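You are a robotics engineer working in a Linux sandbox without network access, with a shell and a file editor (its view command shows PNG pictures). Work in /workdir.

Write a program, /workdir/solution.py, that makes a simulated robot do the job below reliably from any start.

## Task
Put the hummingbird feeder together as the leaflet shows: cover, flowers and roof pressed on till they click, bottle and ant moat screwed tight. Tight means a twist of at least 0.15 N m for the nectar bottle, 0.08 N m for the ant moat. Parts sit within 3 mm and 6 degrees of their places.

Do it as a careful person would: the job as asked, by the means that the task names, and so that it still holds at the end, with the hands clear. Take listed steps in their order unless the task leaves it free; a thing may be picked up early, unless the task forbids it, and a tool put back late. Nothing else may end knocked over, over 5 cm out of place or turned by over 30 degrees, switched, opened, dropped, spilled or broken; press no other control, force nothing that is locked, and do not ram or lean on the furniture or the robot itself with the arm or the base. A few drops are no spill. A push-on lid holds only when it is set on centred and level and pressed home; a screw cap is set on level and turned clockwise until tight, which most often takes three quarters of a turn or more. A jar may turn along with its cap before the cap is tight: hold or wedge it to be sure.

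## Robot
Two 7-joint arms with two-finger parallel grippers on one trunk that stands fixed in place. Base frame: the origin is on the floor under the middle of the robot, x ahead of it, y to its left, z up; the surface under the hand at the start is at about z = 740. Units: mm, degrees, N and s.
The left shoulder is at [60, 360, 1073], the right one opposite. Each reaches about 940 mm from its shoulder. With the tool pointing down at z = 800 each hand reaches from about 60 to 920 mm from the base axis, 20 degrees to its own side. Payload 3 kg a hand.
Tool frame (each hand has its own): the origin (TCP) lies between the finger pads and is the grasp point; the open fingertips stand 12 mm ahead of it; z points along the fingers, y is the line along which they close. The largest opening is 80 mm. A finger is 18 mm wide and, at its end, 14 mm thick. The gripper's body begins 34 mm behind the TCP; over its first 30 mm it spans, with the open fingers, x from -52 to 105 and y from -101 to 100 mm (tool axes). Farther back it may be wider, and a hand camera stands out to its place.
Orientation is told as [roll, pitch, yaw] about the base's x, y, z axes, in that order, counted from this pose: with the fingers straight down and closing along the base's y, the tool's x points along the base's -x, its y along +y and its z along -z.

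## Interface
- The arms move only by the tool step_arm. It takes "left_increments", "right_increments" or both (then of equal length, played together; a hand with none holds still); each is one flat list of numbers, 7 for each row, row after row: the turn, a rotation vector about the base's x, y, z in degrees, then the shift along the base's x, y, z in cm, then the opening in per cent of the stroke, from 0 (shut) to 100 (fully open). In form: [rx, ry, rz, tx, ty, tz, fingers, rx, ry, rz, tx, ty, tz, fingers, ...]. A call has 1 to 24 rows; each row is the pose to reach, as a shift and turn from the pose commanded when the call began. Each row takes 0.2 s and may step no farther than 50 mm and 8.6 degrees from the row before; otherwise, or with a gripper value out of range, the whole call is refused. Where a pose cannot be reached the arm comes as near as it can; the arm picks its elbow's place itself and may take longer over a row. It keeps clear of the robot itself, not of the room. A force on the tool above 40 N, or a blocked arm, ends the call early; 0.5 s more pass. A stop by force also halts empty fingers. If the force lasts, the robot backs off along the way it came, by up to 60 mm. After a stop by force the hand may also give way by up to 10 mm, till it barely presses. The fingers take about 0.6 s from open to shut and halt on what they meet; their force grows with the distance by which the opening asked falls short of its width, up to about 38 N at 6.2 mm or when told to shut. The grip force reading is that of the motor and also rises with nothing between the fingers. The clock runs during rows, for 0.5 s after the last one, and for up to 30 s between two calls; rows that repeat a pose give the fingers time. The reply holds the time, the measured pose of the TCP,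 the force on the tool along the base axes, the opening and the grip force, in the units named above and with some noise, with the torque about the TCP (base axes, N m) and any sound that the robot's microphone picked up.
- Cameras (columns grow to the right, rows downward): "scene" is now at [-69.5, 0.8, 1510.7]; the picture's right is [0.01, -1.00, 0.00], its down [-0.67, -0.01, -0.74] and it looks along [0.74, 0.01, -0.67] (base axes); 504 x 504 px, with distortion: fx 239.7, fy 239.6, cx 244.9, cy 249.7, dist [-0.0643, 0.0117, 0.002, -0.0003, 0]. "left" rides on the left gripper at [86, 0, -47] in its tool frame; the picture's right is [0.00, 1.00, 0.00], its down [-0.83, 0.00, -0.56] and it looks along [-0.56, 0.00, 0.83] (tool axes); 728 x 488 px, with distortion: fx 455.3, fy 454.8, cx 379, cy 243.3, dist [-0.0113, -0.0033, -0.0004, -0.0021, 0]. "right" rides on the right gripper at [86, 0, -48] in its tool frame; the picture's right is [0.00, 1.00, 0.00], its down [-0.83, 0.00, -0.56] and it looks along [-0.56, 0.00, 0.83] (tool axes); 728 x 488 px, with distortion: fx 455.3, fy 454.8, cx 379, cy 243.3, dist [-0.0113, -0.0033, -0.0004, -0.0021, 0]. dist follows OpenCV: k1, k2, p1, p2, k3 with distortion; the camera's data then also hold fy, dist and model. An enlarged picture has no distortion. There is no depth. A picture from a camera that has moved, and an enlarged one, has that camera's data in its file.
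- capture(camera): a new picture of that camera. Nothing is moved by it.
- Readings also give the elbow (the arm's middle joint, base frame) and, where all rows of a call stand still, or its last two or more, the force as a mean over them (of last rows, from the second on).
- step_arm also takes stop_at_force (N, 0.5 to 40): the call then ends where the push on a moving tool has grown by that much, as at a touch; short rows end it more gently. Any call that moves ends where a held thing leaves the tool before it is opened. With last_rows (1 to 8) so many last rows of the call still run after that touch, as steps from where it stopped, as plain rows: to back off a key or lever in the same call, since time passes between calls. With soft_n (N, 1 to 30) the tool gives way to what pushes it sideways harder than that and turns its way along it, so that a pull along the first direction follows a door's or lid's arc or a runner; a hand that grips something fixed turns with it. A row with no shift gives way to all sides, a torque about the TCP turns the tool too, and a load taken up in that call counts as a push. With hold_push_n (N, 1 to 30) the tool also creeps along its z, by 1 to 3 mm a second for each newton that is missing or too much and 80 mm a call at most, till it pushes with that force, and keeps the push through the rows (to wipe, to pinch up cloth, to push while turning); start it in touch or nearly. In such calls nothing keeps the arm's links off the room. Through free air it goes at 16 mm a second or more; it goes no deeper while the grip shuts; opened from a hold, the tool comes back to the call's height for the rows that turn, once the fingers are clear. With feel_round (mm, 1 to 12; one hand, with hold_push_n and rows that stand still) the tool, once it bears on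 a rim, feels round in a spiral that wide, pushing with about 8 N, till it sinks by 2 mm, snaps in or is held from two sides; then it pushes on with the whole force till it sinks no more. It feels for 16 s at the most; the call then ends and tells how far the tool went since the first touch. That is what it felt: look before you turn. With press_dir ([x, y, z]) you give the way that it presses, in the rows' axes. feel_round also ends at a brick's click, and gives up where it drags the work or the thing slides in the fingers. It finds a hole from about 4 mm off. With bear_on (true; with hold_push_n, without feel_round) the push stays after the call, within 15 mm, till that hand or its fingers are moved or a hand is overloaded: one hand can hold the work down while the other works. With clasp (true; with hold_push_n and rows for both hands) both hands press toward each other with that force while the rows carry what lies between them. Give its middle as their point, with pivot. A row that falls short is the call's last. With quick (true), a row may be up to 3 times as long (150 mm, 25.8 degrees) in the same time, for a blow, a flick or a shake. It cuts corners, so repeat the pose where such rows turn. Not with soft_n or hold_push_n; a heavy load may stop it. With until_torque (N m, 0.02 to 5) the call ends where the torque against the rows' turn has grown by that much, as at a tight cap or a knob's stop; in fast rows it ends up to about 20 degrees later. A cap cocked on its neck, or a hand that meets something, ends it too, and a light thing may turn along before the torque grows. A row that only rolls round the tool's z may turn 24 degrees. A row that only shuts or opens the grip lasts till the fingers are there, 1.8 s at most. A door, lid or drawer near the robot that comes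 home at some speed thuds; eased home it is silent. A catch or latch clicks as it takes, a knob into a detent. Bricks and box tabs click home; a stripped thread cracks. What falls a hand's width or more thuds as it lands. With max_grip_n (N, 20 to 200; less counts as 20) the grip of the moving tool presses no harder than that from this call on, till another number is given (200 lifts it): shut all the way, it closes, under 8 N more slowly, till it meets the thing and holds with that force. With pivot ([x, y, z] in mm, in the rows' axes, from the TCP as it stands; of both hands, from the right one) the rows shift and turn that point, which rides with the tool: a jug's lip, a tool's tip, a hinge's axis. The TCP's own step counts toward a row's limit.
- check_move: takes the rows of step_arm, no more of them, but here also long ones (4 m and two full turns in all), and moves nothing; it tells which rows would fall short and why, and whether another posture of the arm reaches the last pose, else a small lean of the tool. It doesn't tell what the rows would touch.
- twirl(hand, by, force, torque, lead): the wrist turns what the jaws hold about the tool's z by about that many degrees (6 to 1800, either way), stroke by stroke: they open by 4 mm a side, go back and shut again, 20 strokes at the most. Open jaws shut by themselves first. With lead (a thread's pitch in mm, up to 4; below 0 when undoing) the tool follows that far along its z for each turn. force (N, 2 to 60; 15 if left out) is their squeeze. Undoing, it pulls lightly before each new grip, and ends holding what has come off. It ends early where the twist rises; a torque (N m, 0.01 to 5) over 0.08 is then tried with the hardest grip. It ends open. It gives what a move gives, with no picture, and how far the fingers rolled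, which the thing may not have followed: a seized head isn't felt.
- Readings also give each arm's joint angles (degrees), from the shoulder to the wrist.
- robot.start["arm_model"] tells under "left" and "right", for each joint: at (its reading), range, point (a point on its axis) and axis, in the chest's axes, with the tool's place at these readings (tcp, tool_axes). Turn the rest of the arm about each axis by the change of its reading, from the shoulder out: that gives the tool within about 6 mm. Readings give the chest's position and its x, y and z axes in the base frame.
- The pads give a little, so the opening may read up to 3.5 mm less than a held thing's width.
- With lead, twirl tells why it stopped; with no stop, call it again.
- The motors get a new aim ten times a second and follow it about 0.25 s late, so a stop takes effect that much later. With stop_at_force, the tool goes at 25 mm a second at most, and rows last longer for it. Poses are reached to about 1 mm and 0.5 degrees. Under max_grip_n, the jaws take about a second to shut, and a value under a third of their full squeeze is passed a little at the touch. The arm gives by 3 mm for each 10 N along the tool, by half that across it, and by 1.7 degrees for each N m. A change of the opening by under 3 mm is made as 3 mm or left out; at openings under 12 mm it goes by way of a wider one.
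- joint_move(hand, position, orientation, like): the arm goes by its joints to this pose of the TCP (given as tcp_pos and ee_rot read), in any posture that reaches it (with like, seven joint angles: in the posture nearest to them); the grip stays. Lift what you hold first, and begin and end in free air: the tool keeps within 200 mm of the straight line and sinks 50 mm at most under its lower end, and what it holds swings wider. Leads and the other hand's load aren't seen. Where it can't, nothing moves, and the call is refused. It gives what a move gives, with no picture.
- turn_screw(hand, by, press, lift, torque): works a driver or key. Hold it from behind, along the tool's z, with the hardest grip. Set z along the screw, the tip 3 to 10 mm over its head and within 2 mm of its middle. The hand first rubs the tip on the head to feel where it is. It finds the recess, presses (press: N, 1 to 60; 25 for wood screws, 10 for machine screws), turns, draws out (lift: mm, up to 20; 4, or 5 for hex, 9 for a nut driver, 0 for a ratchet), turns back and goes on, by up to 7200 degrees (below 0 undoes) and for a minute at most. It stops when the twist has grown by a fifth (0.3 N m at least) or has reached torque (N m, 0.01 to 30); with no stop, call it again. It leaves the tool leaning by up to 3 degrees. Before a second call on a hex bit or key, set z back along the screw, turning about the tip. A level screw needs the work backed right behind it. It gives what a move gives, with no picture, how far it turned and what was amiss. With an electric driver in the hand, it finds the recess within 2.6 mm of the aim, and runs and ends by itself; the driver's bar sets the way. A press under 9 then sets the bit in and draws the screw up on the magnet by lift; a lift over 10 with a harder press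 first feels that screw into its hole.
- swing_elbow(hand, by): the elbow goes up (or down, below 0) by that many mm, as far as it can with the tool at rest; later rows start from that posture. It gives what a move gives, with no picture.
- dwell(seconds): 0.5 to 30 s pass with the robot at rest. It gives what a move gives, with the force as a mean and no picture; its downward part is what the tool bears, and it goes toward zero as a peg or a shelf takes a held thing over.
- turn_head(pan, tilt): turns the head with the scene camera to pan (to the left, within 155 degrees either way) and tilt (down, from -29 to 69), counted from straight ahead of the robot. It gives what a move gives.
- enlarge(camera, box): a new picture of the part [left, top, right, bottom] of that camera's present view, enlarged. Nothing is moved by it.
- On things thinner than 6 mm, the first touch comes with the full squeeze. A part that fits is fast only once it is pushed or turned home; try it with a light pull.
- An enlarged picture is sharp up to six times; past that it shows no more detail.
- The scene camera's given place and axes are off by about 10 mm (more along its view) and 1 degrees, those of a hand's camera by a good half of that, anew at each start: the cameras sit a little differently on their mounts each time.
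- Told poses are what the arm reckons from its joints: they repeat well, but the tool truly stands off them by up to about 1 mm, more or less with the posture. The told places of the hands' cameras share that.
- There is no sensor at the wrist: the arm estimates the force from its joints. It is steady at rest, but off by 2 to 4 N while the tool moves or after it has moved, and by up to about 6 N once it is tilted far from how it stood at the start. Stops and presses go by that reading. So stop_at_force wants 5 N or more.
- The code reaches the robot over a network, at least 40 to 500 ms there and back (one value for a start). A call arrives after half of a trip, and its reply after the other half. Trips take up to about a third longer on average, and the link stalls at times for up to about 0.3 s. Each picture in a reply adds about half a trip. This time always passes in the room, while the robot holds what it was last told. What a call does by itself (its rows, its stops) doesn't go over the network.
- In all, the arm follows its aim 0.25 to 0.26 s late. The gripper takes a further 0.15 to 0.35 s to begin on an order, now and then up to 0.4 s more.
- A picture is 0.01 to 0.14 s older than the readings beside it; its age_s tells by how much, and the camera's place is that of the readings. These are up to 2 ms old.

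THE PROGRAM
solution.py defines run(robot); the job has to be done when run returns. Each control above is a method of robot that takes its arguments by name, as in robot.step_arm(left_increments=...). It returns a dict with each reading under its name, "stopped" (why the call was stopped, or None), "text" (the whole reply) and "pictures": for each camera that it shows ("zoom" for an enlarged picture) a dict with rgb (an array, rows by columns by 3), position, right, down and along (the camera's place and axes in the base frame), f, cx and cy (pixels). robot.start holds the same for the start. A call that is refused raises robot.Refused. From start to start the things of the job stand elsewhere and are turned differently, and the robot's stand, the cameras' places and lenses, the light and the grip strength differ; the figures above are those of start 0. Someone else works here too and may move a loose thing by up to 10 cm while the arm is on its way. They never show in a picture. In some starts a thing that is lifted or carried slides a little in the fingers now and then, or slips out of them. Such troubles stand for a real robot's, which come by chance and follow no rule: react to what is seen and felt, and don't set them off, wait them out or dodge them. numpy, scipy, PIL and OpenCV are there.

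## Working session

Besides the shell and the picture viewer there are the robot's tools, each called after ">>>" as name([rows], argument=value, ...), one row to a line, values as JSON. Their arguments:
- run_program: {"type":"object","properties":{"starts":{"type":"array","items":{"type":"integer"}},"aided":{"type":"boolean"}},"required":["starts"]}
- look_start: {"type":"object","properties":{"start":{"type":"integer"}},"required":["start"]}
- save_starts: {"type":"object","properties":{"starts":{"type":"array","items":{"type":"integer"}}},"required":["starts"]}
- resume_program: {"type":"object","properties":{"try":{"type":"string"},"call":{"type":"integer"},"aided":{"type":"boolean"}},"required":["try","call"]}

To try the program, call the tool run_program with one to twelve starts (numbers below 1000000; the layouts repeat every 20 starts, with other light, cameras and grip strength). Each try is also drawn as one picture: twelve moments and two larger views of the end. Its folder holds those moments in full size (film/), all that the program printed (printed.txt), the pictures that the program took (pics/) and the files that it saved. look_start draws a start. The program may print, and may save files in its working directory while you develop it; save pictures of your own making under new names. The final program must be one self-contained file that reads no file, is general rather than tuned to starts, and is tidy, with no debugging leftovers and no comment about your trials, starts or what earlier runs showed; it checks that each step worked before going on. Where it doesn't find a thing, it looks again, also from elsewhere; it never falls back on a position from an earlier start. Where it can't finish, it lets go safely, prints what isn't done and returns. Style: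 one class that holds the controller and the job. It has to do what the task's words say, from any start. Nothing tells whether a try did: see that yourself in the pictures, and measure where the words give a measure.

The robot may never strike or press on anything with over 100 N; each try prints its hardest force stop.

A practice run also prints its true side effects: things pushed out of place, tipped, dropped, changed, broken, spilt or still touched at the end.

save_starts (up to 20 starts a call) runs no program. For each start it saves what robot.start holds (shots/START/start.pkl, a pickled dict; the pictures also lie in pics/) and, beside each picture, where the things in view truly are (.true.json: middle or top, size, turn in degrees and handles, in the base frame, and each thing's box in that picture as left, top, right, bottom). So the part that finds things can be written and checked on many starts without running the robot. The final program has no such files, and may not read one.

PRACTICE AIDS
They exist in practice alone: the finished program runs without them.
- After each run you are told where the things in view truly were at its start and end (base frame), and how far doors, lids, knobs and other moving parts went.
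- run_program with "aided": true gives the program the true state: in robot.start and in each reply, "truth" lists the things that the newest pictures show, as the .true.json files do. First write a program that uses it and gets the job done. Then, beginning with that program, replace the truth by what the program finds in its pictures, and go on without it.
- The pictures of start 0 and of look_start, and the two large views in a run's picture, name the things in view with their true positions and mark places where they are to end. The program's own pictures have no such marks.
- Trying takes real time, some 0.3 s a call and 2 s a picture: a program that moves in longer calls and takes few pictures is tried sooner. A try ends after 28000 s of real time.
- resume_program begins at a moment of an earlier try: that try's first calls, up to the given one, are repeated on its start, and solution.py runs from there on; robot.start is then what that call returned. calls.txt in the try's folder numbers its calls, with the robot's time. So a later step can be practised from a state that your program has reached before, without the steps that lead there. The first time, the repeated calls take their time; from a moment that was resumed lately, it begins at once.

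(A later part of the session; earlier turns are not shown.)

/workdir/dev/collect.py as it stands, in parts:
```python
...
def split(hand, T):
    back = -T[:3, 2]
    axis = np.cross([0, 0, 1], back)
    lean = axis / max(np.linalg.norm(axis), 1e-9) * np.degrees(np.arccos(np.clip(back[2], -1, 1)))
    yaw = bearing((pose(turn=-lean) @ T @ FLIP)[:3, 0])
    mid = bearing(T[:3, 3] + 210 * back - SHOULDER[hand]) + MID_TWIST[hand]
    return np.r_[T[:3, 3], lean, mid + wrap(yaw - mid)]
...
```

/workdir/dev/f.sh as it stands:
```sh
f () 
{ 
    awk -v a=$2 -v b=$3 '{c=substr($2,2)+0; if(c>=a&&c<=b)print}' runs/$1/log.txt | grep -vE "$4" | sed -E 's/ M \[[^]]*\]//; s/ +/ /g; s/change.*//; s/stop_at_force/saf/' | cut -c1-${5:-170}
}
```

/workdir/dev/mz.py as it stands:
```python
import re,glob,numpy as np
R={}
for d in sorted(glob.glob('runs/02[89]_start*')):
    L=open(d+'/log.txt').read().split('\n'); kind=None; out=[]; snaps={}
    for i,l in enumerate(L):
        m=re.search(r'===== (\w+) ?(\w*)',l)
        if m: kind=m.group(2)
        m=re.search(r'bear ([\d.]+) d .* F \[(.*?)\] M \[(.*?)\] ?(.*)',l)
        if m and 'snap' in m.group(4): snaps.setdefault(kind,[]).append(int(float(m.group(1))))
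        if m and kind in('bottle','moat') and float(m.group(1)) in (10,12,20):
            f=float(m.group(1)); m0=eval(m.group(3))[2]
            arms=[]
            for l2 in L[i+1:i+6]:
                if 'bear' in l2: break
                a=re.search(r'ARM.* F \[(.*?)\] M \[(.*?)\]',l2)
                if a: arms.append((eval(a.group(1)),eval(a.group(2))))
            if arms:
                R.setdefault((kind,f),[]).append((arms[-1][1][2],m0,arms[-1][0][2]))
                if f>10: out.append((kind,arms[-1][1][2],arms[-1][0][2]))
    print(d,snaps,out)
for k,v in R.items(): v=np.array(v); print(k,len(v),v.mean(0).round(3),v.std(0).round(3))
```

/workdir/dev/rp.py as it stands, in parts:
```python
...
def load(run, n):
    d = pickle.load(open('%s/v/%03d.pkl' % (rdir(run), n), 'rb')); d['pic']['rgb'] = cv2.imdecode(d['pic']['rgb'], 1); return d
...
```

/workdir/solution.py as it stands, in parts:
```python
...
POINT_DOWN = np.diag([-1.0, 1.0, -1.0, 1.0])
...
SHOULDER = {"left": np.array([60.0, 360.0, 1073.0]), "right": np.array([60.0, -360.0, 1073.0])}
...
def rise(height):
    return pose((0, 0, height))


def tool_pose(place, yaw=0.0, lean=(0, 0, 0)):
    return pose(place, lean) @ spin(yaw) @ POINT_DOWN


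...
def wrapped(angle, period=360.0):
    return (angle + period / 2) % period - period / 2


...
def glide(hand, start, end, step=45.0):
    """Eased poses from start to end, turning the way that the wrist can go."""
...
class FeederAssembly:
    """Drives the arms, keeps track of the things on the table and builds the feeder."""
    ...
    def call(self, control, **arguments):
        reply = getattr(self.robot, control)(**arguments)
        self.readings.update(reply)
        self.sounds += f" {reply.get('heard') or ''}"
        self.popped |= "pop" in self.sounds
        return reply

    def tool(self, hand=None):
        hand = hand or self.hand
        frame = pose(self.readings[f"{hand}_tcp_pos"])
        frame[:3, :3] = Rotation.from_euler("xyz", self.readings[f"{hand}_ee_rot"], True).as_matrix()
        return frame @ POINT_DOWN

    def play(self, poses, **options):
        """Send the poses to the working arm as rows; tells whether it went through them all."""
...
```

```bash
cd /workdir && . dev/f.sh; f 038_start16 160 178 "feeder|measure" 330; echo; f 038_start7 22 28 "xxx" 330; echo; f 038_start2 448 455 "feeder|measure" 330
```

```text
 346.2 c160 LOOK 40 right [ 419.7 -123.8 868.5] tw99 sl18 j7 -119.3 cpu144
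 346.2 c160 observe True flower [ 467.6 -119.9 744.3] T50.5 y30 m0.74 ERR [ 0.3 -0.2 0.9] trueT49 y-87
 346.2 c160 plan right flower [ 467.6 -119.9 744.3] T50.5 y30 m0.74 ERR [ 0.3 -0.2 0.9] trueT49 y-87 cost15.3 open40 slant20 pitch30 gz22.3 tw100
 349.8 c162 LOOK 41 right [ 440.6 -120.4 794. ] tw99 sl20 j7 -123.3 cpu146
 349.8 c162 observe True flower [ 468.4 -119.6 745.5] T49.7 y30 m0.71 ERR [1.3 0.1 2.3] trueT49 y-87
 349.8 c162 plan right flower [ 468. -119.7 745.2] T50.0 y31 m0.71 ERR [ 0.8 -0.1 1.9] trueT49 y-87 cost15.2 open40 slant20 pitch30 gz22.3 tw101
 355.8 c164 ARM right {'saf': 7} [453.6, -120.0, 762.5] [0.1, 20.2, -177.8] F [0.2, -2.2, 0.6] w 40.6 []
 357.0 c165 ARM right {} [453.5, -120.0, 762.5] [0.1, 20.2, -177.8] F [0.2, -1.9, 0.8] w 28.4 []
 358.6 c166 INHAND flower true [ 0.5 -0.5 12.4] believed [ 1.7 -0. 10.8] tilt 49 slant20 z792
 361.3 c167 INHAND flower true [ 0.1 -1. 12.6] believed [ 1.7 -0. 10.8] tilt 38 slant21 z817
 361.3 c167 ARM right {} [450.6, -48.1, 817.4] [-20.7, 2.8, 131.8] F [1.7, -2.5, 1.1] w 28.4 ['right hand out of reach, approached as far as the arm can: row 10 (row 10: joint 3 at its end (1 is at the shoulder); short by 10.0 mm and 6.0 degrees)']
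 361.3 c167 RAISE move RuntimeError('the arm was stopped on its way')
 362.3 c168 ARM right {} [450.9, -48.9, 822.0] [-20.8, 2.9, 131.8] F [1.1, -2.0, 0.9] w 28.4 ['right hand out of reach, approached as far as the arm can: row 2 (row 2: joint 3 at its end (1 is at the shoulder); short by 9.0 mm and 0.0 degrees)']
 362.3 c168 RAISE move RuntimeError('the arm was stopped on its way')
 363.3 c169 ARM right {} [450.5, -49.7, 827.2] [-20.9, 3.4, 131.4] F [0.6, -3.4, -0.6] w 28.4 ['right hand out of reach, approached as far as the arm can: row 2 (row 2: joint 3 at its end (1 is at the shoulder); short by 9.0 mm and 0.0 degrees)']
 363.3 c169 RAISE move RuntimeError('the arm was stopped on its way')
 364.3 c170 ARM right {} [450.6, -51.0, 831.7] [-20.8, 3.5, 131.4] F [0.2, -2.5, -1.1] w 28.4 ['right hand out of reach, approached as far as the arm can: row 2 (row 2: joint 3 at its end (1 is at the shoulder); short by 9.0 mm and 0.0 degrees)']
 364.3 c170 RAISE move RuntimeError('the arm was stopped on its way')
 365.3 c171 ARM right {} [448.9, -51.4, 837.3] [-21.0, 3.5, 131.5] F [0.1, -3.8, 0.3] w 28.4 ['right hand out of reach, approached as far as the arm can: row 2 (row 2: joint 3 at its end (1 is at the shoulder); short by 8.0 mm and 0.0 degrees)']
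 365.3 c171 RAISE move RuntimeError('the arm was stopped on its way')
 366.3 c172 ARM right {} [449.5, -53.1, 844.7] [-21.1, 3.7, 131.3] F [1.0, -2.7, -0.4] w 28.4 ['right hand out of reach, approached as far as the arm can: row 2 (row 2: joint 3 at its end (1 is at the shoulder); short by 6.0 mm and 0.0 degrees)']
 366.3 c172 RAISE move RuntimeError('the arm was stopped on its way')
 371.2 c174 INHAND flower true [ 0.3 -0.2 12.7] believed [ 1.7 -0. 10.8] tilt 1 slant30 z852
 371.2 c175 LOOK 42 right [447.3 53.7 852.2] tw-23 sl30 j7 -96.5 cpu148
 371.2 c175 held True m0.42 flower [448.9 57.1 829.7] T0.3 y-126 m0.71 ERR [-1. -1.9 0.7] trueT1 y155 
 377.9 c178 ARM right {'saf': 7} [446.1, 52.5, 799.4] [0.3, -29.4, 63.9] F [-0.6, -3.1, -0.5] w 28.4 ['heard: snap', 'stopped in row 10 (right hand): touch']
 377.9 c178 delivered flower [447.7 55.9 776.9] T0.4 y-127 m0.71 ERR [-1.2 -2.1 0.9] trueT0 y154 over seat [-0. -0. 0.9]

 74.3 c22 ARM left {'saf': 7} [553.7, 195.6, 767.0] [0.0, 0.1, 54.7] F [-1.1, 0.4, 0.1] w 26.0 []
 75.7 c23 ARM left {} [553.7, 195.6, 767.1] [0.0, 0.1, 54.7] F [-1.0, 0.1, 0.1] w 3.5 []
 77.5 c24 INHAND basin true [ 0.8 -54. 9.7] believed [ 0.2 -54.4 11.1] tilt 0 slant0 z797
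 80.2 c25 INHAND basin true [-13.7 -30.8 76.6] believed [ 0.2 -54.4 11.1] tilt 0 slant0 z834
 80.2 c25 ARM left {} [513.9, 188.7, 833.6] [0.0, 0.0, -10.1] F [-0.3, 0.1, 0.4] w 0.0 ['stopped in row 10 (left hand): the held thing left the tool; the commanded pose is now the measured one']
 80.2 c25 RAISE move RuntimeError('the arm was stopped on its way')
 80.2 c25 FORGET basin [504.2 135.2 805.5] T0.1 y-64 m0.78 ERR [-17.9 -20.8 65.5] trueT0 y-69
 81.6 c26 ARM left {} [514.1, 188.6, 833.6] [0.0, 0.0, -10.0] F [-0.1, 0.1, 0.3] w 26.0 []

 973.1 c449 ARM left {'saf': 7} [650.6, 451.2, 779.4] [0.1, 0.0, 18.2] F [-0.6, -0.8, 1.2] w 44.2 []
 974.3 c450 ARM left {} [650.6, 451.2, 779.4] [0.1, 0.0, 18.2] F [-0.6, -0.9, 1.1] w 24.6 []
 975.8 c451 INHAND roof true [-1.7 -0. 9.9] believed [-0.2 -0. 10.9] tilt 0 slant0 z809
 977.9 c452 INHAND roof true [-27.8 23.7 125.4] believed [-0.2 -0. 10.9] tilt 12 slant0 z894
 977.9 c452 RAISE move RuntimeError('the arm was stopped on its way')
 977.9 c452 FORGET roof [563.1 358.7 860.5] T0.1 y-34 m0.77 ERR [-32.8 -15.3 114.5] trueT12 y-111
 979.1 c453 ARM left {} [562.9, 358.8, 894.4] [0.0, 0.1, -16.0] F [-0.4, -0.5, 0.5] w 43.8 []
```

```bash
cd /workdir && python3 - <<'E'
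import pickle
st=pickle.load(open('shots/16/start.pkl','rb'))
for h in ('left','right'):
    m=st['arm_model'][h]
    print(h, {k:v for k,v in m.items() if k!='joints'} if isinstance(m,dict) else '')
    for j in m['joints']: print('  ',j)
E
sed -n 165,175p runs/038_start16/calls.txt | cut -c1-250; grep -l "out of reach" runs/0{25,28,29,38}_start*/log.txt; grep -h "out of reach" runs/0{25,28,29}_start*/log.txt | sed -E 's/ +/ /g; s/ F \[.* w [0-9.]*//' | cut -c1-260 | head
```

```text
left {'at': [12.22, -3.84, 4.93, 121.56, 0.37, 62.27, 16.99], 'range': [[-164.0, 164.0], [-99.0, 99.0], [-164.0, 164.0], [6.0, 174.0], [-164.0, 164.0], [-33.0, 179.0], [-209.0, 119.0]], 'point': [[60.0, 360.0, 0.0], [60.0, 360.0, 0.0], [39.3, 364.5, 315.3], [118.0, 340.2, 320.8], [479.6, 229.3, 215.1], [479.6, 229.3, 215.1], [563.8, 203.6, 108.1]], 'axis': [[0.0, 0.0, -1.0], [0.2117, 0.9773, 0.0], [0.0654, -0.0142, -0.9978], [0.2947, 0.9556, 0.0058], [-0.8466, 0.2583, 0.4654], [0.2918, 0.9565, 0.0], [0.0001, -0.0001, 1.0]], 'slides': [False, False, False, False, False, False, False], 'tcp': [563.8, 203.6, 8.1], 'tool_axes': [[-1.0, -0.0003, 0.0001], [-0.0003, 1.0, 0.0001], [-0.0001, 0.0001, -1.0]]}
165 357.0 s step_arm
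166 358.6 s step_arm
167 361.3 s step_arm
168 362.3 s step_arm
169 363.3 s step_arm
170 364.3 s step_arm
171 365.3 s step_arm
172 366.3 s step_arm
173 367.9 s step_arm
174 371.2 s step_arm
175 371.3 s enlarge
runs/028_start8/log.txt
runs/029_start19/log.txt
runs/038_start16/log.txt
 506.3 c243 ARM left {} [311.3, 204.0, 960.5] [16.9, 2.5, -97.4] ['left hand out of reach, approached as far as the arm can: row 11 (row 11: joint 2, 4 at its end (1 is at the shoulder); short by 28.0 mm and 7.0 degrees)']
 662.5 c270 ARM left {} [275.7, -296.4, 938.4] [0.2, -10.0, -89.8] ['left hand out of reach, approached as far as the arm can: row 17 (row 17: the arm would meet the other arm; short by 43.0 mm and 1.0 degrees)']Traceback (most recent call last):
  File "<stdin>", line 6, in <module>
KeyError: 'joints'
```

```bash
cd /workdir && cat > dev/e15.py <<'E'

def run(robot):
    np.set_printoptions(suppress=True, precision=1)
    robot.start['pictures'] = {h: dict(rgb=np.zeros((488, 728, 3)), right=(1, 0, 0), down=(0, 1, 0), along=(0, 0, 1), position=(0, 0, 0)) for h in SHOULDER}
    j = FeederAssembly(robot); j.hand = h = 'right'; j.opening[h] = 0.0
    def show(tag):
        r = j.readings
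        print(tag, r[h + '_tcp_pos'], np.round(r[h + '_joint angles']), np.round(r[h + '_elbow']), [l[-75:] for l in r['text'].split('\n') if 'reach' in l or 'elbow w' in l])
    show('start')
    start = j.tool()
    goal = tool_pose((447.3, 53.7, 852.2)); goal[:3, :3] = Rotation.from_euler('xyz', (0.3, -29.4, 63.9), True).as_matrix() @ POINT_DOWN[:3, :3]
    poses = glide(h, start, rise(12) @ start) + glide(h, rise(12) @ start, rise(-15) @ goal)
    for k in range(0, len(poses), 3):
        ok = j.play(poses[k:k + 3]); show('rows %d' % k)
        if not ok: break
    for by in (60, -60, -60):
        try: j.call('swing_elbow', hand=h, by=by); show('swing %d' % by)
        except robot.Refused as e: print('refused', e)
    j.aim[h] = j.tool()
    ok = j.play(glide(h, j.tool(), goal)); show('on')
E
(cat src/[a-e]_*.py dev/e15.py) > solution.py
```

```text
(no output)
```

>>> resume_program(try="038_start16", call=166)

```text
start 16: the program ran to its end; ended at 367 s after 8 calls; force stops 0; side effects: feeder flower is still touched; picture: runs/039_start16/film.png
truly, at the start (base frame, mm): feeder basin middle [631.0, 116.0, 757.0], turned -124.0 degrees; perch ring middle [616.0, 450.0, 757.0], turned -96.0 degrees; neck washer middle [530.0, 314.0, 754.0], turned -96.0 degrees; feeder cover middle [655.0, -155.0, 762.0], turned -90.0 degrees; feeder flower middle [528.0, -118.0, 759.0], turned -90.0 degrees; feeder flower middle [454.0, -305.0, 751.0], turned -93.0 degrees; feeder flower middle [458.0, -120.0, 751.0], turned -87.0 degrees; feeder flower middle [406.0, -186.0, 752.0], turned -48.0 degrees; feeder flower middle [528.0, -342.0, 759.0], turned 2.0 degrees; nectar bottle middle [670.0, -265.0, 808.0], turned -90.0 degrees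; copper roof middle [655.0, 300.0, 769.0], turned -96.0 degrees; ant moat middle [610.0, -335.0, 775.0], turned -90.0 degrees; flower tray middle [610.0, -230.0, 751.0], turned -90.0 degrees; perch tray middle [611.0, 405.0, 748.0], turned -96.0 degrees
truly, at the end (base frame, mm): feeder basin middle [481.0, 81.0, 757.0], turned 110.0 degrees; perch ring middle [482.0, 80.0, 756.0], turned -139.0 degrees; neck washer middle [530.0, 314.0, 754.0], turned -96.0 degrees; feeder cover middle [481.0, 81.0, 786.0], turned -54.0 degrees; feeder flower middle [449.0, 104.0, 788.0], turned -55.0 degrees; feeder flower middle [454.0, -43.0, 807.0], turned -140.0 degrees; feeder flower middle [521.0, 80.0, 788.0], turned -96.0 degrees; feeder flower middle [493.0, 119.0, 788.0], turned 48.0 degrees; nectar bottle middle [670.0, -265.0, 808.0], turned -90.0 degrees; copper roof middle [655.0, 300.0, 769.0], turned -96.0 degrees; flower tray middle [610.0, -230.0, 751.0], turned -90.0 degrees; yellow t-shirt middle [560.0, 702.0, 762.0], its own corners (two of the hem, then the upper outer ends) [[583.0, 651.0, 743.0], [554.0, 706.0, 742.0], [622.0, 734.0, 741.0], [445.0, 658.0, 741.0]], the middle of its top edge [525.0, 747.0, 742.0], 22% lying open; perch tray middle [611.0, 405.0, 748.0], turned -96.0 degrees
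start [453.5, -119.6, 792.7] [-111.  -26.  143.  151.  -22.  -10. -122.] [ 177. -193. 1328.] []
rows 0 [453.0, -116.7, 805.0] [-110.  -24.  142.  152.  -22.   -8. -122.] [ 171. -203. 1337.] []
rows 3 [453.0, -92.4, 810.2] [-118.  -21.  152.  151.  -16.   -8. -110.] [ 180. -217. 1341.] []
rows 6 [451.3, -65.1, 815.4] [-126.  -20.  163.  149.   -9.   -8.  -97.] [ 188. -225. 1341.] []
rows 9 [450.7, -48.7, 817.8] [-132.  -21.  164.  145.  -42.   -8.  -56.] [ 204. -236. 1339.] ['oint 3 at its end (1 is at the shoulder); short by 11.0 mm and 7.0 degrees)']
swing 60 [450.7, -48.7, 817.8] [-132.  -21.  164.  145.  -42.   -8.  -56.] [ 204. -236. 1339.] ['right hand out of reach, approached as far as the arm can: row 1']
swing -60 [450.7, -48.8, 817.8] [-132.  -21.  164.  145.  -42.   -8.  -56.] [ 204. -236. 1339.] ['right hand out of reach, approached as far as the arm can: row 1']
swing -60 [450.7, -48.8, 817.8] [-132.  -21.  164.  145.  -42.   -8.  -56.] [ 204. -236. 1339.] ['right hand out of reach, approached as far as the arm can: row 1']
on [450.3, -45.9, 819.0] [-133.  -22.  163.  143.  -54.   -9.  -42.] [ 208. -237. 1337.] ['joint 3 at its end (1 is at the shoulder); short by 7.0 mm and 4.0 degrees)']
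```

```bash
cd /workdir && cat > dev/e15.py <<'E'

def run(robot):
    np.set_printoptions(suppress=True, precision=1)
    robot.start['pictures'] = {h: dict(rgb=np.zeros((488, 728, 3)), right=(1, 0, 0), down=(0, 1, 0), along=(0, 0, 1), position=(0, 0, 0)) for h in SHOULDER}
    j = FeederAssembly(robot); j.hand = h = 'right'; j.opening[h] = 0.0
    def show(tag):
        r = j.readings
        print(tag, r['time'], r[h + '_tcp_pos'], np.round(r[h + '_joint angles']), r[h + '_grip_width'], [l[-75:] for l in r['text'].split('\n') if 'reach' in l or 'elbow w' in l])
    start = j.tool()
    goal = tool_pose((447.3, 53.7, 852.2)); goal[:3, :3] = Rotation.from_euler('xyz', (0.3, -29.4, 63.9), True).as_matrix() @ POINT_DOWN[:3, :3]
    for z in (900, 980, 1060):
        j.play(glide(h, j.tool(), rise(z - start[2, 3]) @ start)); show('up')
    a = np.array(j.readings[h + '_joint angles']); like = a.copy(); like[0] = wrapped(a[0] + 180); like[1] = -a[1]; like[2] = wrapped(a[2] + 180)
    try:
        r = j.call('joint_move', hand=h, position=list(j.readings[h + '_tcp_pos']), orientation=list(j.readings[h + '_ee_rot']), like=list(map(float, like))); show('jm'); print([l for l in r['text'].split('\n') if not l.startswith(('left_', 'right_', 'truth', 'chest', 'head'))])
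    except robot.Refused as e: print('refused', e)
    j.aim[h] = j.tool()
    j.play(glide(h, j.tool(), goal)); show('on')
E
(cat src/[a-e]_*.py dev/e15.py) > solution.py
```

```text
(no output)
```

>>> resume_program(try="038_start16", call=166)

```text
start 16: the program ran to its end; ended at 374 s after 5 calls; force stops 0; side effects: feeder flower is still touched; picture: runs/040_start16/film.png
truly, at the start (base frame, mm): feeder basin middle [631.0, 116.0, 757.0], turned -124.0 degrees; perch ring middle [616.0, 450.0, 757.0], turned -96.0 degrees; neck washer middle [530.0, 314.0, 754.0], turned -96.0 degrees; feeder cover middle [655.0, -155.0, 762.0], turned -90.0 degrees; feeder flower middle [528.0, -118.0, 759.0], turned -90.0 degrees; feeder flower middle [454.0, -305.0, 751.0], turned -93.0 degrees; feeder flower middle [458.0, -120.0, 751.0], turned -87.0 degrees; feeder flower middle [406.0, -186.0, 752.0], turned -48.0 degrees; feeder flower middle [528.0, -342.0, 759.0], turned 2.0 degrees; nectar bottle middle [670.0, -265.0, 808.0], turned -90.0 degrees; copper roof middle [655.0, 300.0, 769.0], turned -96.0 degrees; ant moat middle [610.0, -335.0, 775.0], turned -90.0 degrees; flower tray middle [610.0, -230.0, 751.0], turned -90.0 degrees; perch tray middle [611.0, 405.0, 748.0], turned -96.0 degrees
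truly, at the end (base frame, mm): feeder basin middle [481.0, 81.0, 757.0], turned 110.0 degrees; perch ring middle [482.0, 80.0, 756.0], turned -139.0 degrees; neck washer middle [530.0, 314.0, 754.0], turned -96.0 degrees; feeder cover middle [481.0, 81.0, 786.0], turned -54.0 degrees; feeder flower middle [449.0, 104.0, 788.0], turned -55.0 degrees; feeder flower middle [454.0, -305.0, 751.0], turned -93.0 degrees; feeder flower middle [451.0, 59.0, 841.0], turned 154.0 degrees; feeder flower middle [521.0, 80.0, 788.0], turned -96.0 degrees; feeder flower middle [493.0, 119.0, 788.0], turned 48.0 degrees; copper roof middle [655.0, 300.0, 769.0], turned -96.0 degrees; flower tray middle [610.0, -230.0, 751.0], turned -90.0 degrees; yellow t-shirt middle [560.0, 702.0, 762.0], its own corners (two of the hem, then the upper outer ends) [[583.0, 651.0, 743.0], [554.0, 706.0, 742.0], [622.0, 734.0, 741.0], [445.0, 658.0, 741.0]], the middle of its top edge [525.0, 747.0, 742.0], 22% lying open; perch tray middle [611.0, 405.0, 748.0], turned -96.0 degrees
up 360.2 [453.3, -119.5, 899.6] [ -76.   -2.  105.  153.  -40.   11. -115.] 28.4 []
up 361.6 [453.8, -120.3, 979.6] [ -85.   26.  116.  149.  -59.   39. -106.] 28.4 []
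up 362.9 [453.1, -119.7, 1060.7] [ -89.   36.  127.  145.  -53.   54. -111.] 28.4 []
jm 369.0 [453.0, -119.4, 1060.6] [  88.  -34.  -51.  145.  -51.   52. -112.] 28.4 []
['time: 369.0']
on 373.9 [447.8, 54.1, 852.4] [ 84.  26. -32. 128.  95.  16. -96.] 28.4 []
```

```bash
cd /workdir && . dev/f.sh; f 038_start10 183 196 "ARM|measure" 170; echo; f 038_start2 104 146 "ARM|measure|feeder|LOOK" 150 | head -40; echo; f 038_start2 215 275 "ARM|measure|feeder|LOOK" 170 | head -50
```

```text
 419.0 c184 LOOK 44 right [414. 91.4 905.5] tw5 sl0 j7 -24.1 cpu163
 419.0 c184 feeder True cover [432.8 117.5 767.9] T0.0 y29 m0.79 ERR [-0.2 -1.5 -0.1] trueT0 y-96 merit 0.67
 419.0 c184 ===== plug_in flower
 419.0 c184 plan right flower [ 598.4 -125.6 748.8] T48.2 y-133 m0.64 ERR [-0.4 -3.2 1.8] trueT49 y-43 cost26.3 open40 slant23 pitch30 gz24.1 tw-48
 432.9 c186 LOOK 45 right [617.7 -71.3 870.1] tw-51 sl24 j7 25.4 cpu173
 432.9 c186 observe True flower [ 597.9 -123.7 747.8] T50.4 y-161 m0.78 ERR [-0.7 -1. 0.4] trueT49 y-43
 432.9 c186 observe True bottle [ 718.9 -166.6 743.5] T0.0 y0 m0.71 ERR [-1.1 -1.6 -0.5] trueT0 y-90
 432.9 c186 observe True moat [ 657.9 -235.3 745.5] T0.0 y0 m0.74 ERR [-2.1 -0.3 1.5] trueT0 y-90
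 432.9 c186 observe True flower tray [ 658.5 -131.4 740. ] T0.0 y-0 m0.62
 432.9 c186 plan right flower [ 597.9 -123.7 747.8] T50.4 y-161 m0.78 ERR [-0.7 -1. 0.4] trueT49 y-43 cost32.1 open35 slant19 pitch42 gz22.8 tw-47
 442.2 c188 LOOK 46 right [ 603. -100.6 800.2] tw-48 sl19 j7 33.0 cpu180
 442.2 c188 observe True flower [ 595.5 -123.8 750. ] T50.5 y-129 m0.67 ERR [-3.2 -1. 2.6] trueT49 y-43
 442.2 c188 plan right flower [ 595.5 -123.8 750. ] T50.5 y-129 m0.67 ERR [-3.2 -1. 2.6] trueT49 y-43 cost27.2 open35 slant25 pitch30 gz24.1 tw-48
 450.3 c190 LOOK 47 right [608.5 -96.7 800.3] tw-49 sl26 j7 26.7 cpu186
 450.3 c190 observe True flower [ 597.2 -123.6 748.2] T49.4 y-158 m0.77 ERR [-1.4 -1.1 1. ] trueT49 y-43
 450.3 c190 plan right flower [ 597. -123.6 748.4] T49.9 y-158 m0.77 ERR [-1.6 -1. 1.2] trueT49 y-43 cost29.0 open35 slant19 pitch42 gz22.8 tw-47
 458.4 c192 LOOK 48 right [ 601.8 -101.4 800.7] tw-47 sl19 j7 32.7 cpu191
 458.4 c192 observe True flower [ 595.8 -124.2 749.5] T50.7 y-130 m0.69 ERR [-2.8 -1.5 2.1] trueT49 y-43
 458.4 c192 plan right flower [ 596.2 -123.9 749.6] T50.1 y-139 m0.69 ERR [-2.5 -1.2 2.3] trueT49 y-43 cost25.9 open35 slant25 pitch30 gz24.1 tw-48
 458.4 c192 RAISE fetch RuntimeError('the flower does not keep still')
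 465.3 c193 plan right flower [ 596.2 -123.9 749.6] T50.1 y-139 m0.69 ERR [-2.5 -1.2 2.3] trueT49 y-43 cost25.9 open35 slant25 pitch30 gz24.1 tw-48
 473.8 c195 LOOK 49 right [617. -66.6 868. ] tw-51 sl25 j7 24.5 cpu203
 473.8 c195 observe True flower [ 598. -124.4 746.4] T50.4 y-162 m0.79 ERR [-0.5 -1.8 -0.9] trueT49 y-43
 473.8 c195 observe True bottle [ 719. -167.2 742.6] T0.0 y-0 m0.71 ERR [-1. -2.2 -1.4] trueT0 y-90
 473.8 c195 observe True moat [ 658. -236. 744.6] T0.0 y0 m0.75 ERR [-2. -1. 0.6] trueT0 y-90
 473.8 c195 observe True flower tray [ 658.4 -131.2 740.1] T0.0 y-0 m0.69
 473.8 c195 plan right flower [ 598. -124.4 746.4] T50.4 y-162 m0.79 ERR [-0.5 -1.8 -0.9] trueT49 y-43 cost39.1 open40 slant9 pitch48 gz22.1 tw-34

 240.3 c105 INHAND flower true [ -79.2 -185. 89.2] believed [-0.4 -0. 7.5] tilt 0 slant0 z850
 240.3 c106 RAISE hover RuntimeError('the flower has slipped out')
 240.3 c106 FORGET flower [466.1 225.9 830.1] T0.2 y120 m0.92 ERR [-57.9 191.9 83.1] trueT0 y-88
 275.3 c116 new flower [524.1 33. 744.1] T0.4 y19 m0.89 ERR [ 0. -1.1 -2.9] trueT0 y-88
 275.3 c116 plan left flower [524.1 33. 744.1] T0.4 y19 m0.89 ERR [ 0. -1.1 -2.9] trueT0 y-88 cost7.3 open40 slant0 pitch0 gz19.4 tw45
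 285.7 c118 observe True flower [522.7 34.9 746.5] T0.0 y19 m0.92 ERR [-1.3 0.9 -0.5] trueT0 y-88
 285.7 c118 observe True flower [468.5 22.7 739.7] T0.0 y-3 m0.92 ERR [-0.5 0.7 -0.3] trueT0 y-111
 285.7 c118 observe True flower tray [606.8 -74.7 740.1] T0.0 y1 m0.72
 285.7 c118 plan left flower [522.7 34.9 746.5] T0.0 y19 m0.92 ERR [-1.3 0.9 -0.5] trueT0 y-88 cost8.9 open40 slant0 pitch0 gz19.4 tw9
 292.4 c120 observe True flower [522.4 35.1 746.7] T0.0 y19 m0.91 ERR [-1.6 1.1 -0.3] trueT0 y-88
 292.4 c120 plan left flower [522.5 35. 746.7] T0.0 y19 m0.91 ERR [-1.5 1. -0.3] trueT0 y-88 cost8.3 open40 slant0 pitch0 gz19.4 tw9
 301.3 c124 INHAND flower true [-0.5 0.3 7.6] believed [0.6 0. 7.7] tilt 0 slant0 z797
 304.1 c126 held True m0.60 flower [465.8 226.3 831.9] T0.4 y83 m0.91 ERR [-1.1 0.3 0.9] trueT0 y-24 
 310.4 c129 delivered flower [466.4 226.1 778.2] T0.2 y84 m0.91 ERR [-1.6 0.1 0.2] trueT1 y-23 over seat [ 0.5 -0.3 2.1]
 321.8 c136 bear 8 d [-0.7 -0.1 -1.3] F [-1.0, 0.1, 8.2] snap
 322.8 c137 bear 0 d [-0.7 -0.1 0.1] F [-1.1, 0.0, 5.4] 
 326.1 c140 ===== plug_in flower
 326.1 c140 plan left flower [468.5 22.7 739.7] T0.0 y-3 m0.92 ERR [-0.5 0.7 -0.3] trueT0 y-111 cost7.9 open40 slant0 pitch0 gz21.4 tw-9
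 332.2 c142 observe True flower [468.7 22.2 739.5] T0.0 y-4 m0.91 ERR [-0.3 0.2 -0.5] trueT0 y-111
 332.2 c142 observe True flower [471.9 -82. 739.8] T0.0 y17 m0.91 ERR [-1.1 0. -0.2] trueT0 y126
 332.2 c142 observe True flower tray [606.9 -74.7 740.1] T0.0 y1 m0.73
 332.2 c142 plan left flower [468.7 22.2 739.5] T0.0 y-4 m0.91 ERR [-0.3 0.2 -0.5] trueT0 y-111 cost6.5 open40 slant0 pitch0 gz21.4 tw-9
 338.1 c144 observe False flower [468.7 22.2 739.5] T0.0 y-4 m0.91 ERR [ 40.7 -34.8 -2.5] trueT158 y153
 338.1 c144 FORGET flower [468.7 22.2 739.5] T0.0 y-4 m0.91 ERR [ 40.7 -34.8 -2.5] trueT158 y153
 338.1 c144 RAISE fetch RuntimeError('the flower is not where it was seen')

 485.0 c215 bear 8 d [-0.2 0. -1.4] F [-0.9, -1.6, 6.7] snap
 485.9 c216 bear 0 d [-0.1 0.2 0.2] F [-1.5, -1.3, 1.6] 
 489.1 c219 ===== plug_in flower
 489.1 c219 plan left flower [437.1 60.1 764.9] T159.1 y-116 m0.90 ERR [-1.1 1.4 1.7] trueT160 y133 cost116.7 open40 slant45 pitch114 gz11.3 tw-37
 514.5 c223 observe True flower [438.8 58.4 763. ] T160.0 y-116 m0.87 ERR [ 0. 0.8 -0.2] trueT160 y133
 514.5 c223 plan left flower [438.8 58.4 763. ] T160.0 y-116 m0.87 ERR [ 0. 0.8 -0.2] trueT160 y133 cost123.3 open40 slant46 pitch114 gz11.3 tw-53
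 526.7 c225 observe True flower [438.4 58.6 763.8] T159.6 y-116 m0.93 ERR [-0.4 0.9 0.5] trueT160 y133
 526.7 c225 plan left flower [438.5 58.5 763.6] T159.7 y-116 m0.93 ERR [-0.2 0.8 0.4] trueT160 y133 cost119.9 open40 slant46 pitch114 gz11.3 tw-52
 542.6 c229 INHAND flower true [3.2 0.8 8.7] believed [3. 0. 9.] tilt 160 slant46 z787
 542.6 c229 site [670. 250. 740.]
 549.9 c230 INHAND flower true [2.7 0.4 8.7] believed [3. 0. 9.] tilt 88 slant30 z848
 552.1 c231 INHAND flower true [2.8 0.6 8.1] believed [3. 0. 9.] tilt 81 slant33 z788
 558.0 c234 FORGET flower [661.2 261.1 752.4] T80.9 y46 m0.93 ERR [-5. -0.6 0.3] trueT90 y-145
 558.0 c234 RAISE hover RuntimeError('the flower needs another grip')
 561.7 c237 new flower [665.7 261.1 753.3] T87.7 y-163 m0.75 ERR [-0.9 -1.1 -0.3] trueT90 y-145
 561.7 c237 plan left flower [665.7 261.1 753.3] T87.7 y-163 m0.75 ERR [-0.9 -1.1 -0.3] trueT90 y-145 cost69.6 open40 slant28 pitch60 gz18.4 tw4
 575.0 c239 observe True flower [665.6 262.1 757.8] T90.7 y-144 m0.71 ERR [-0.7 0.1 3.7] trueT90 y-145
 575.0 c239 plan left flower [665.6 262.1 757.8] T90.7 y-144 m0.71 ERR [-0.7 0.1 3.7] trueT90 y-145 cost68.1 open40 slant25 pitch66 gz17.0 tw4
 582.9 c241 observe True flower [665.4 262. 754.6] T89.1 y-149 m0.78 ERR [-0.9 0. 0.8] trueT90 y-145
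 582.9 c241 plan left flower [665.4 262. 754.6] T89.1 y-149 m0.78 ERR [-0.9 0. 0.8] trueT90 y-145 cost67.7 open40 slant29 pitch60 gz17.4 tw5
 596.7 c245 INHAND flower true [2.1 0.6 5.5] believed [2.9 0. 5.8] tilt 90 slant29 z789
 596.7 c245 site [670. 250. 740.]
 601.9 c246 INHAND flower true [2.3 1.1 5.6] believed [2.9 0. 5.8] tilt 31 slant30 z784
 607.9 c249 FORGET flower [665.6 255.7 742. ] T29.7 y143 m0.78 ERR [-5.1 4.8 1.4] trueT49 y-170
 607.9 c249 RAISE hover RuntimeError('the flower needs another grip')
 611.4 c252 new flower [667.4 254. 745.8] T49.7 y135 m0.70 ERR [-1.4 0.5 2.5] trueT49 y-170
 611.4 c252 plan left flower [667.4 254. 745.8] T49.7 y135 m0.70 ERR [-1.4 0.5 2.5] trueT49 y-170 cost18.7 open40 slant26 pitch24 gz20.9 tw6
 621.6 c254 observe True flower [668.2 252.9 744.3] T51.1 y151 m0.84 ERR [-0.5 -0.7 0.8] trueT49 y-170
 621.6 c254 plan left flower [668.2 252.9 744.3] T51.1 y151 m0.84 ERR [-0.5 -0.7 0.8] trueT49 y-170 cost17.9 open40 slant27 pitch24 gz20.9 tw6
 627.5 c256 observe True flower [667.9 253.6 745. ] T50.3 y150 m0.82 ERR [-0.8 0. 1.6] trueT49 y-170
 627.5 c256 plan left flower [668.1 253.2 744.7] T50.5 y150 m0.82 ERR [-0.6 -0.4 1.3] trueT49 y-170 cost17.7 open40 slant27 pitch24 gz20.9 tw6
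 637.5 c260 INHAND flower true [ 1.6 0.6 10.6] believed [2.4 0. 9.5] tilt 49 slant27 z790
 640.2 c261 INHAND flower true [ 0.5 0.9 10. ] believed [2.4 0. 9.5] tilt 2 slant24 z851
 640.2 c262 held True m0.51 flower [460.1 179. 829.8] T0.6 y118 m0.82 ERR [-2. 1. -0.2] trueT2 y-172 
 646.7 c265 JOINTS [6.8, 23.1, 0.7, 152.3, -53.6, -20.1, 10.5]
 646.7 c265 delivered flower [458.3 180.6 778. ] T0.2 y114 m0.82 ERR [-1.8 0.6 -0. ] trueT1 y-176 over seat [0.3 0.1 2. ]
 648.2 c266 JOINTS [6.7, 23.1, 0.8, 152.3, -53.7, -20.1, 10.5]
 659.1 c272 bear 8 d [-0.7 0.5 -1.4] F [0.1, -1.3, 5.8] snap
 660.1 c273 bear 0 d [-0.6 0.5 0. ] F [-1.0, -0.6, 3.9] 
```

```bash
cd /workdir && for s in 7 16 4 8; do grep -A40 "INJECT drop bottle" runs/038_start$s/log.txt | grep -E " new |INJECT" | head -3 | sed -E 's/ +/ /g' | cut -c1-150; done; for s in 19 10; do grep -A40 "INJECT drop roof" runs/038_start$s/log.txt | grep -E " new |INJECT" | head -3| sed -E 's/ +/ /g' | cut -c1-150; done; sed -i 's#runs/02\[89\]_start#runs/038_start#; s/in (10,12,20)/in (6,8,10,11,19)/' dev/mz.py; python3 dev/mz.py; for s in 0 5 11 17 2 7 12 16; do echo -n "$s: "; grep -E "bear (6.0|8.0|10.0|11|19) d|=====" runs/038_start$s/log.txt | awk '/screw_on/{p=1} /press_on roof/{p=0} p{printf "%s ", ($3=="=====")?$5:$4}'; echo; done
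```

```text
 547.3 c249 INJECT drop bottle 20
 637.9 c277 new bottle [ 667.3 -165.6 745. ] T0.4 y-0 m0.73 ERR [-2.2 -0.5 1. ] trueT0 y-90
 477.6 c230 INJECT drop bottle 45
 562.1 c258 new bottle [ 667.6 -264.5 743.5] T0.5 y0 m0.73 ERR [-0.9 0.3 -0.5] trueT0 y-90
 620.0 c244 INJECT drop bottle 5
 716.0 c272 new bottle [ 780.5 -160.4 742.1] T1.0 y0 m0.69 ERR [ 1.4 -0.7 -1.9] trueT0 y-89
 478.7 c231 INJECT drop bottle 30
 561.0 c259 new bottle [ 776.9 -122.4 745.1] T6.0 y0 m0.55 ERR [ 2.6 -2.1 -0.2] trueT13 y-102
 787.7 c354 INJECT drop roof 30
 824.9 c370 new roof [644.3 396.9 745.3] T0.1 y-0 m0.82 ERR [ 0.3 -0.1 -0.7] trueT0 y-104
 877.5 c385 INJECT drop roof 45
 913.3 c401 new roof [750.5 378.2 745.8] T0.3 y-0 m0.71 ERR [ 3.4 -0.9 -0.2] trueT0 y-86
runs/038_start0 {'cover': [18], 'flower': [12, 8, 12, 8], 'roof': [24]} [('bottle', 0.27, 19.4), ('moat', 0.13, 10.2)]
runs/038_start10 {'cover': [21], 'flower': [12, 12, 8, 12], 'roof': [21]} [('bottle', 0.34, 23.5)]
runs/038_start11 {'cover': [15], 'flower': [12, 12, 8, 8], 'roof': [21]} [('bottle', 0.21, 20.0), ('moat', 0.22, 11.7)]
runs/038_start12 {'cover': [15], 'flower': [12, 12, 8], 'roof': [18]} [('bottle', 0.2, 18.3), ('moat', 0.12, 10.0)]
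runs/038_start16 {'cover': [21], 'flower': [8, 8], 'roof': [21]} [('bottle', 0.08, 21.8), ('moat', 0.0, 10.3)]
runs/038_start17 {'cover': [15], 'flower': [8, 12, 8], 'roof': [18]} [('bottle', 0.14, 23.0), ('moat', 0.16, 11.1)]
runs/038_start19 {'cover': [15], 'flower': [12, 12], 'roof': [18]} [('bottle', 0.61, 19.0)]
runs/038_start2 {'cover': [18], 'flower': [8, 8, 8, 8], 'roof': [15]} [('bottle', 0.38, 18.4), ('moat', 0.19, 9.5)]
runs/038_start4 {'cover': [18], 'flower': [8, 8, 12, 12], 'roof': [24]} [('bottle', 0.15, 18.9)]
runs/038_start5 {'cover': [21], 'flower': [12, 8, 8], 'roof': [18]} [('bottle', 0.28, 20.2), ('moat', 0.11, 13.6)]
runs/038_start7 {'cover': [21], 'flower': [8, 12, 12], 'roof': [15]} [('bottle', 0.25, 24.5), ('moat', 0.13, 16.2)]
runs/038_start8 {'cover': [18], 'flower': [8, 12, 12], 'roof': [18]} [('bottle', 0.47, 17.1)]
('bottle', 6.0) 91 [0.017 0.04  6.618] [0.13  0.112 1.776]
('bottle', 19.0) 12 [ 0.282  0.049 20.342] [0.144 0.104 2.233]
('moat', 6.0) 56 [0.01  0.019 6.284] [0.097 0.094 1.845]
('moat', 11.0) 8 [ 0.132  0.    11.575] [0.061 0.115 2.122]
0: bottle 6.0 6.0 6.0 6.0 6.0 6.0 6.0 19 moat 6.0 6.0 6.0 6.0 6.0 6.0 6.0 11  
5: bottle 6.0 6.0 6.0 6.0 6.0 6.0 6.0 6.0 19 moat 6.0 6.0 6.0 6.0 6.0 6.0 6.0 11  
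11: bottle 6.0 6.0 6.0 6.0 6.0 6.0 6.0 6.0 19 moat 6.0 6.0 6.0 6.0 6.0 6.0 6.0 11  
17: bottle 6.0 6.0 6.0 6.0 6.0 6.0 6.0 19 moat 6.0 6.0 6.0 6.0 6.0 6.0 6.0 11  
2: bottle 6.0 6.0 6.0 6.0 6.0 6.0 6.0 19 moat 6.0 6.0 6.0 6.0 6.0 6.0 6.0 11  
7: bottle 6.0 6.0 6.0 6.0 6.0 6.0 6.0 6.0 19 moat 6.0 6.0 6.0 6.0 6.0 6.0 6.0 11  
12: bottle 6.0 6.0 6.0 6.0 6.0 6.0 6.0 19 moat 6.0 6.0 6.0 6.0 6.0 6.0 6.0 11  
16: bottle 6.0 6.0 6.0 6.0 6.0 6.0 6.0 6.0 19 moat 6.0 6.0 6.0 6.0 6.0 6.0 6.0 11  
```

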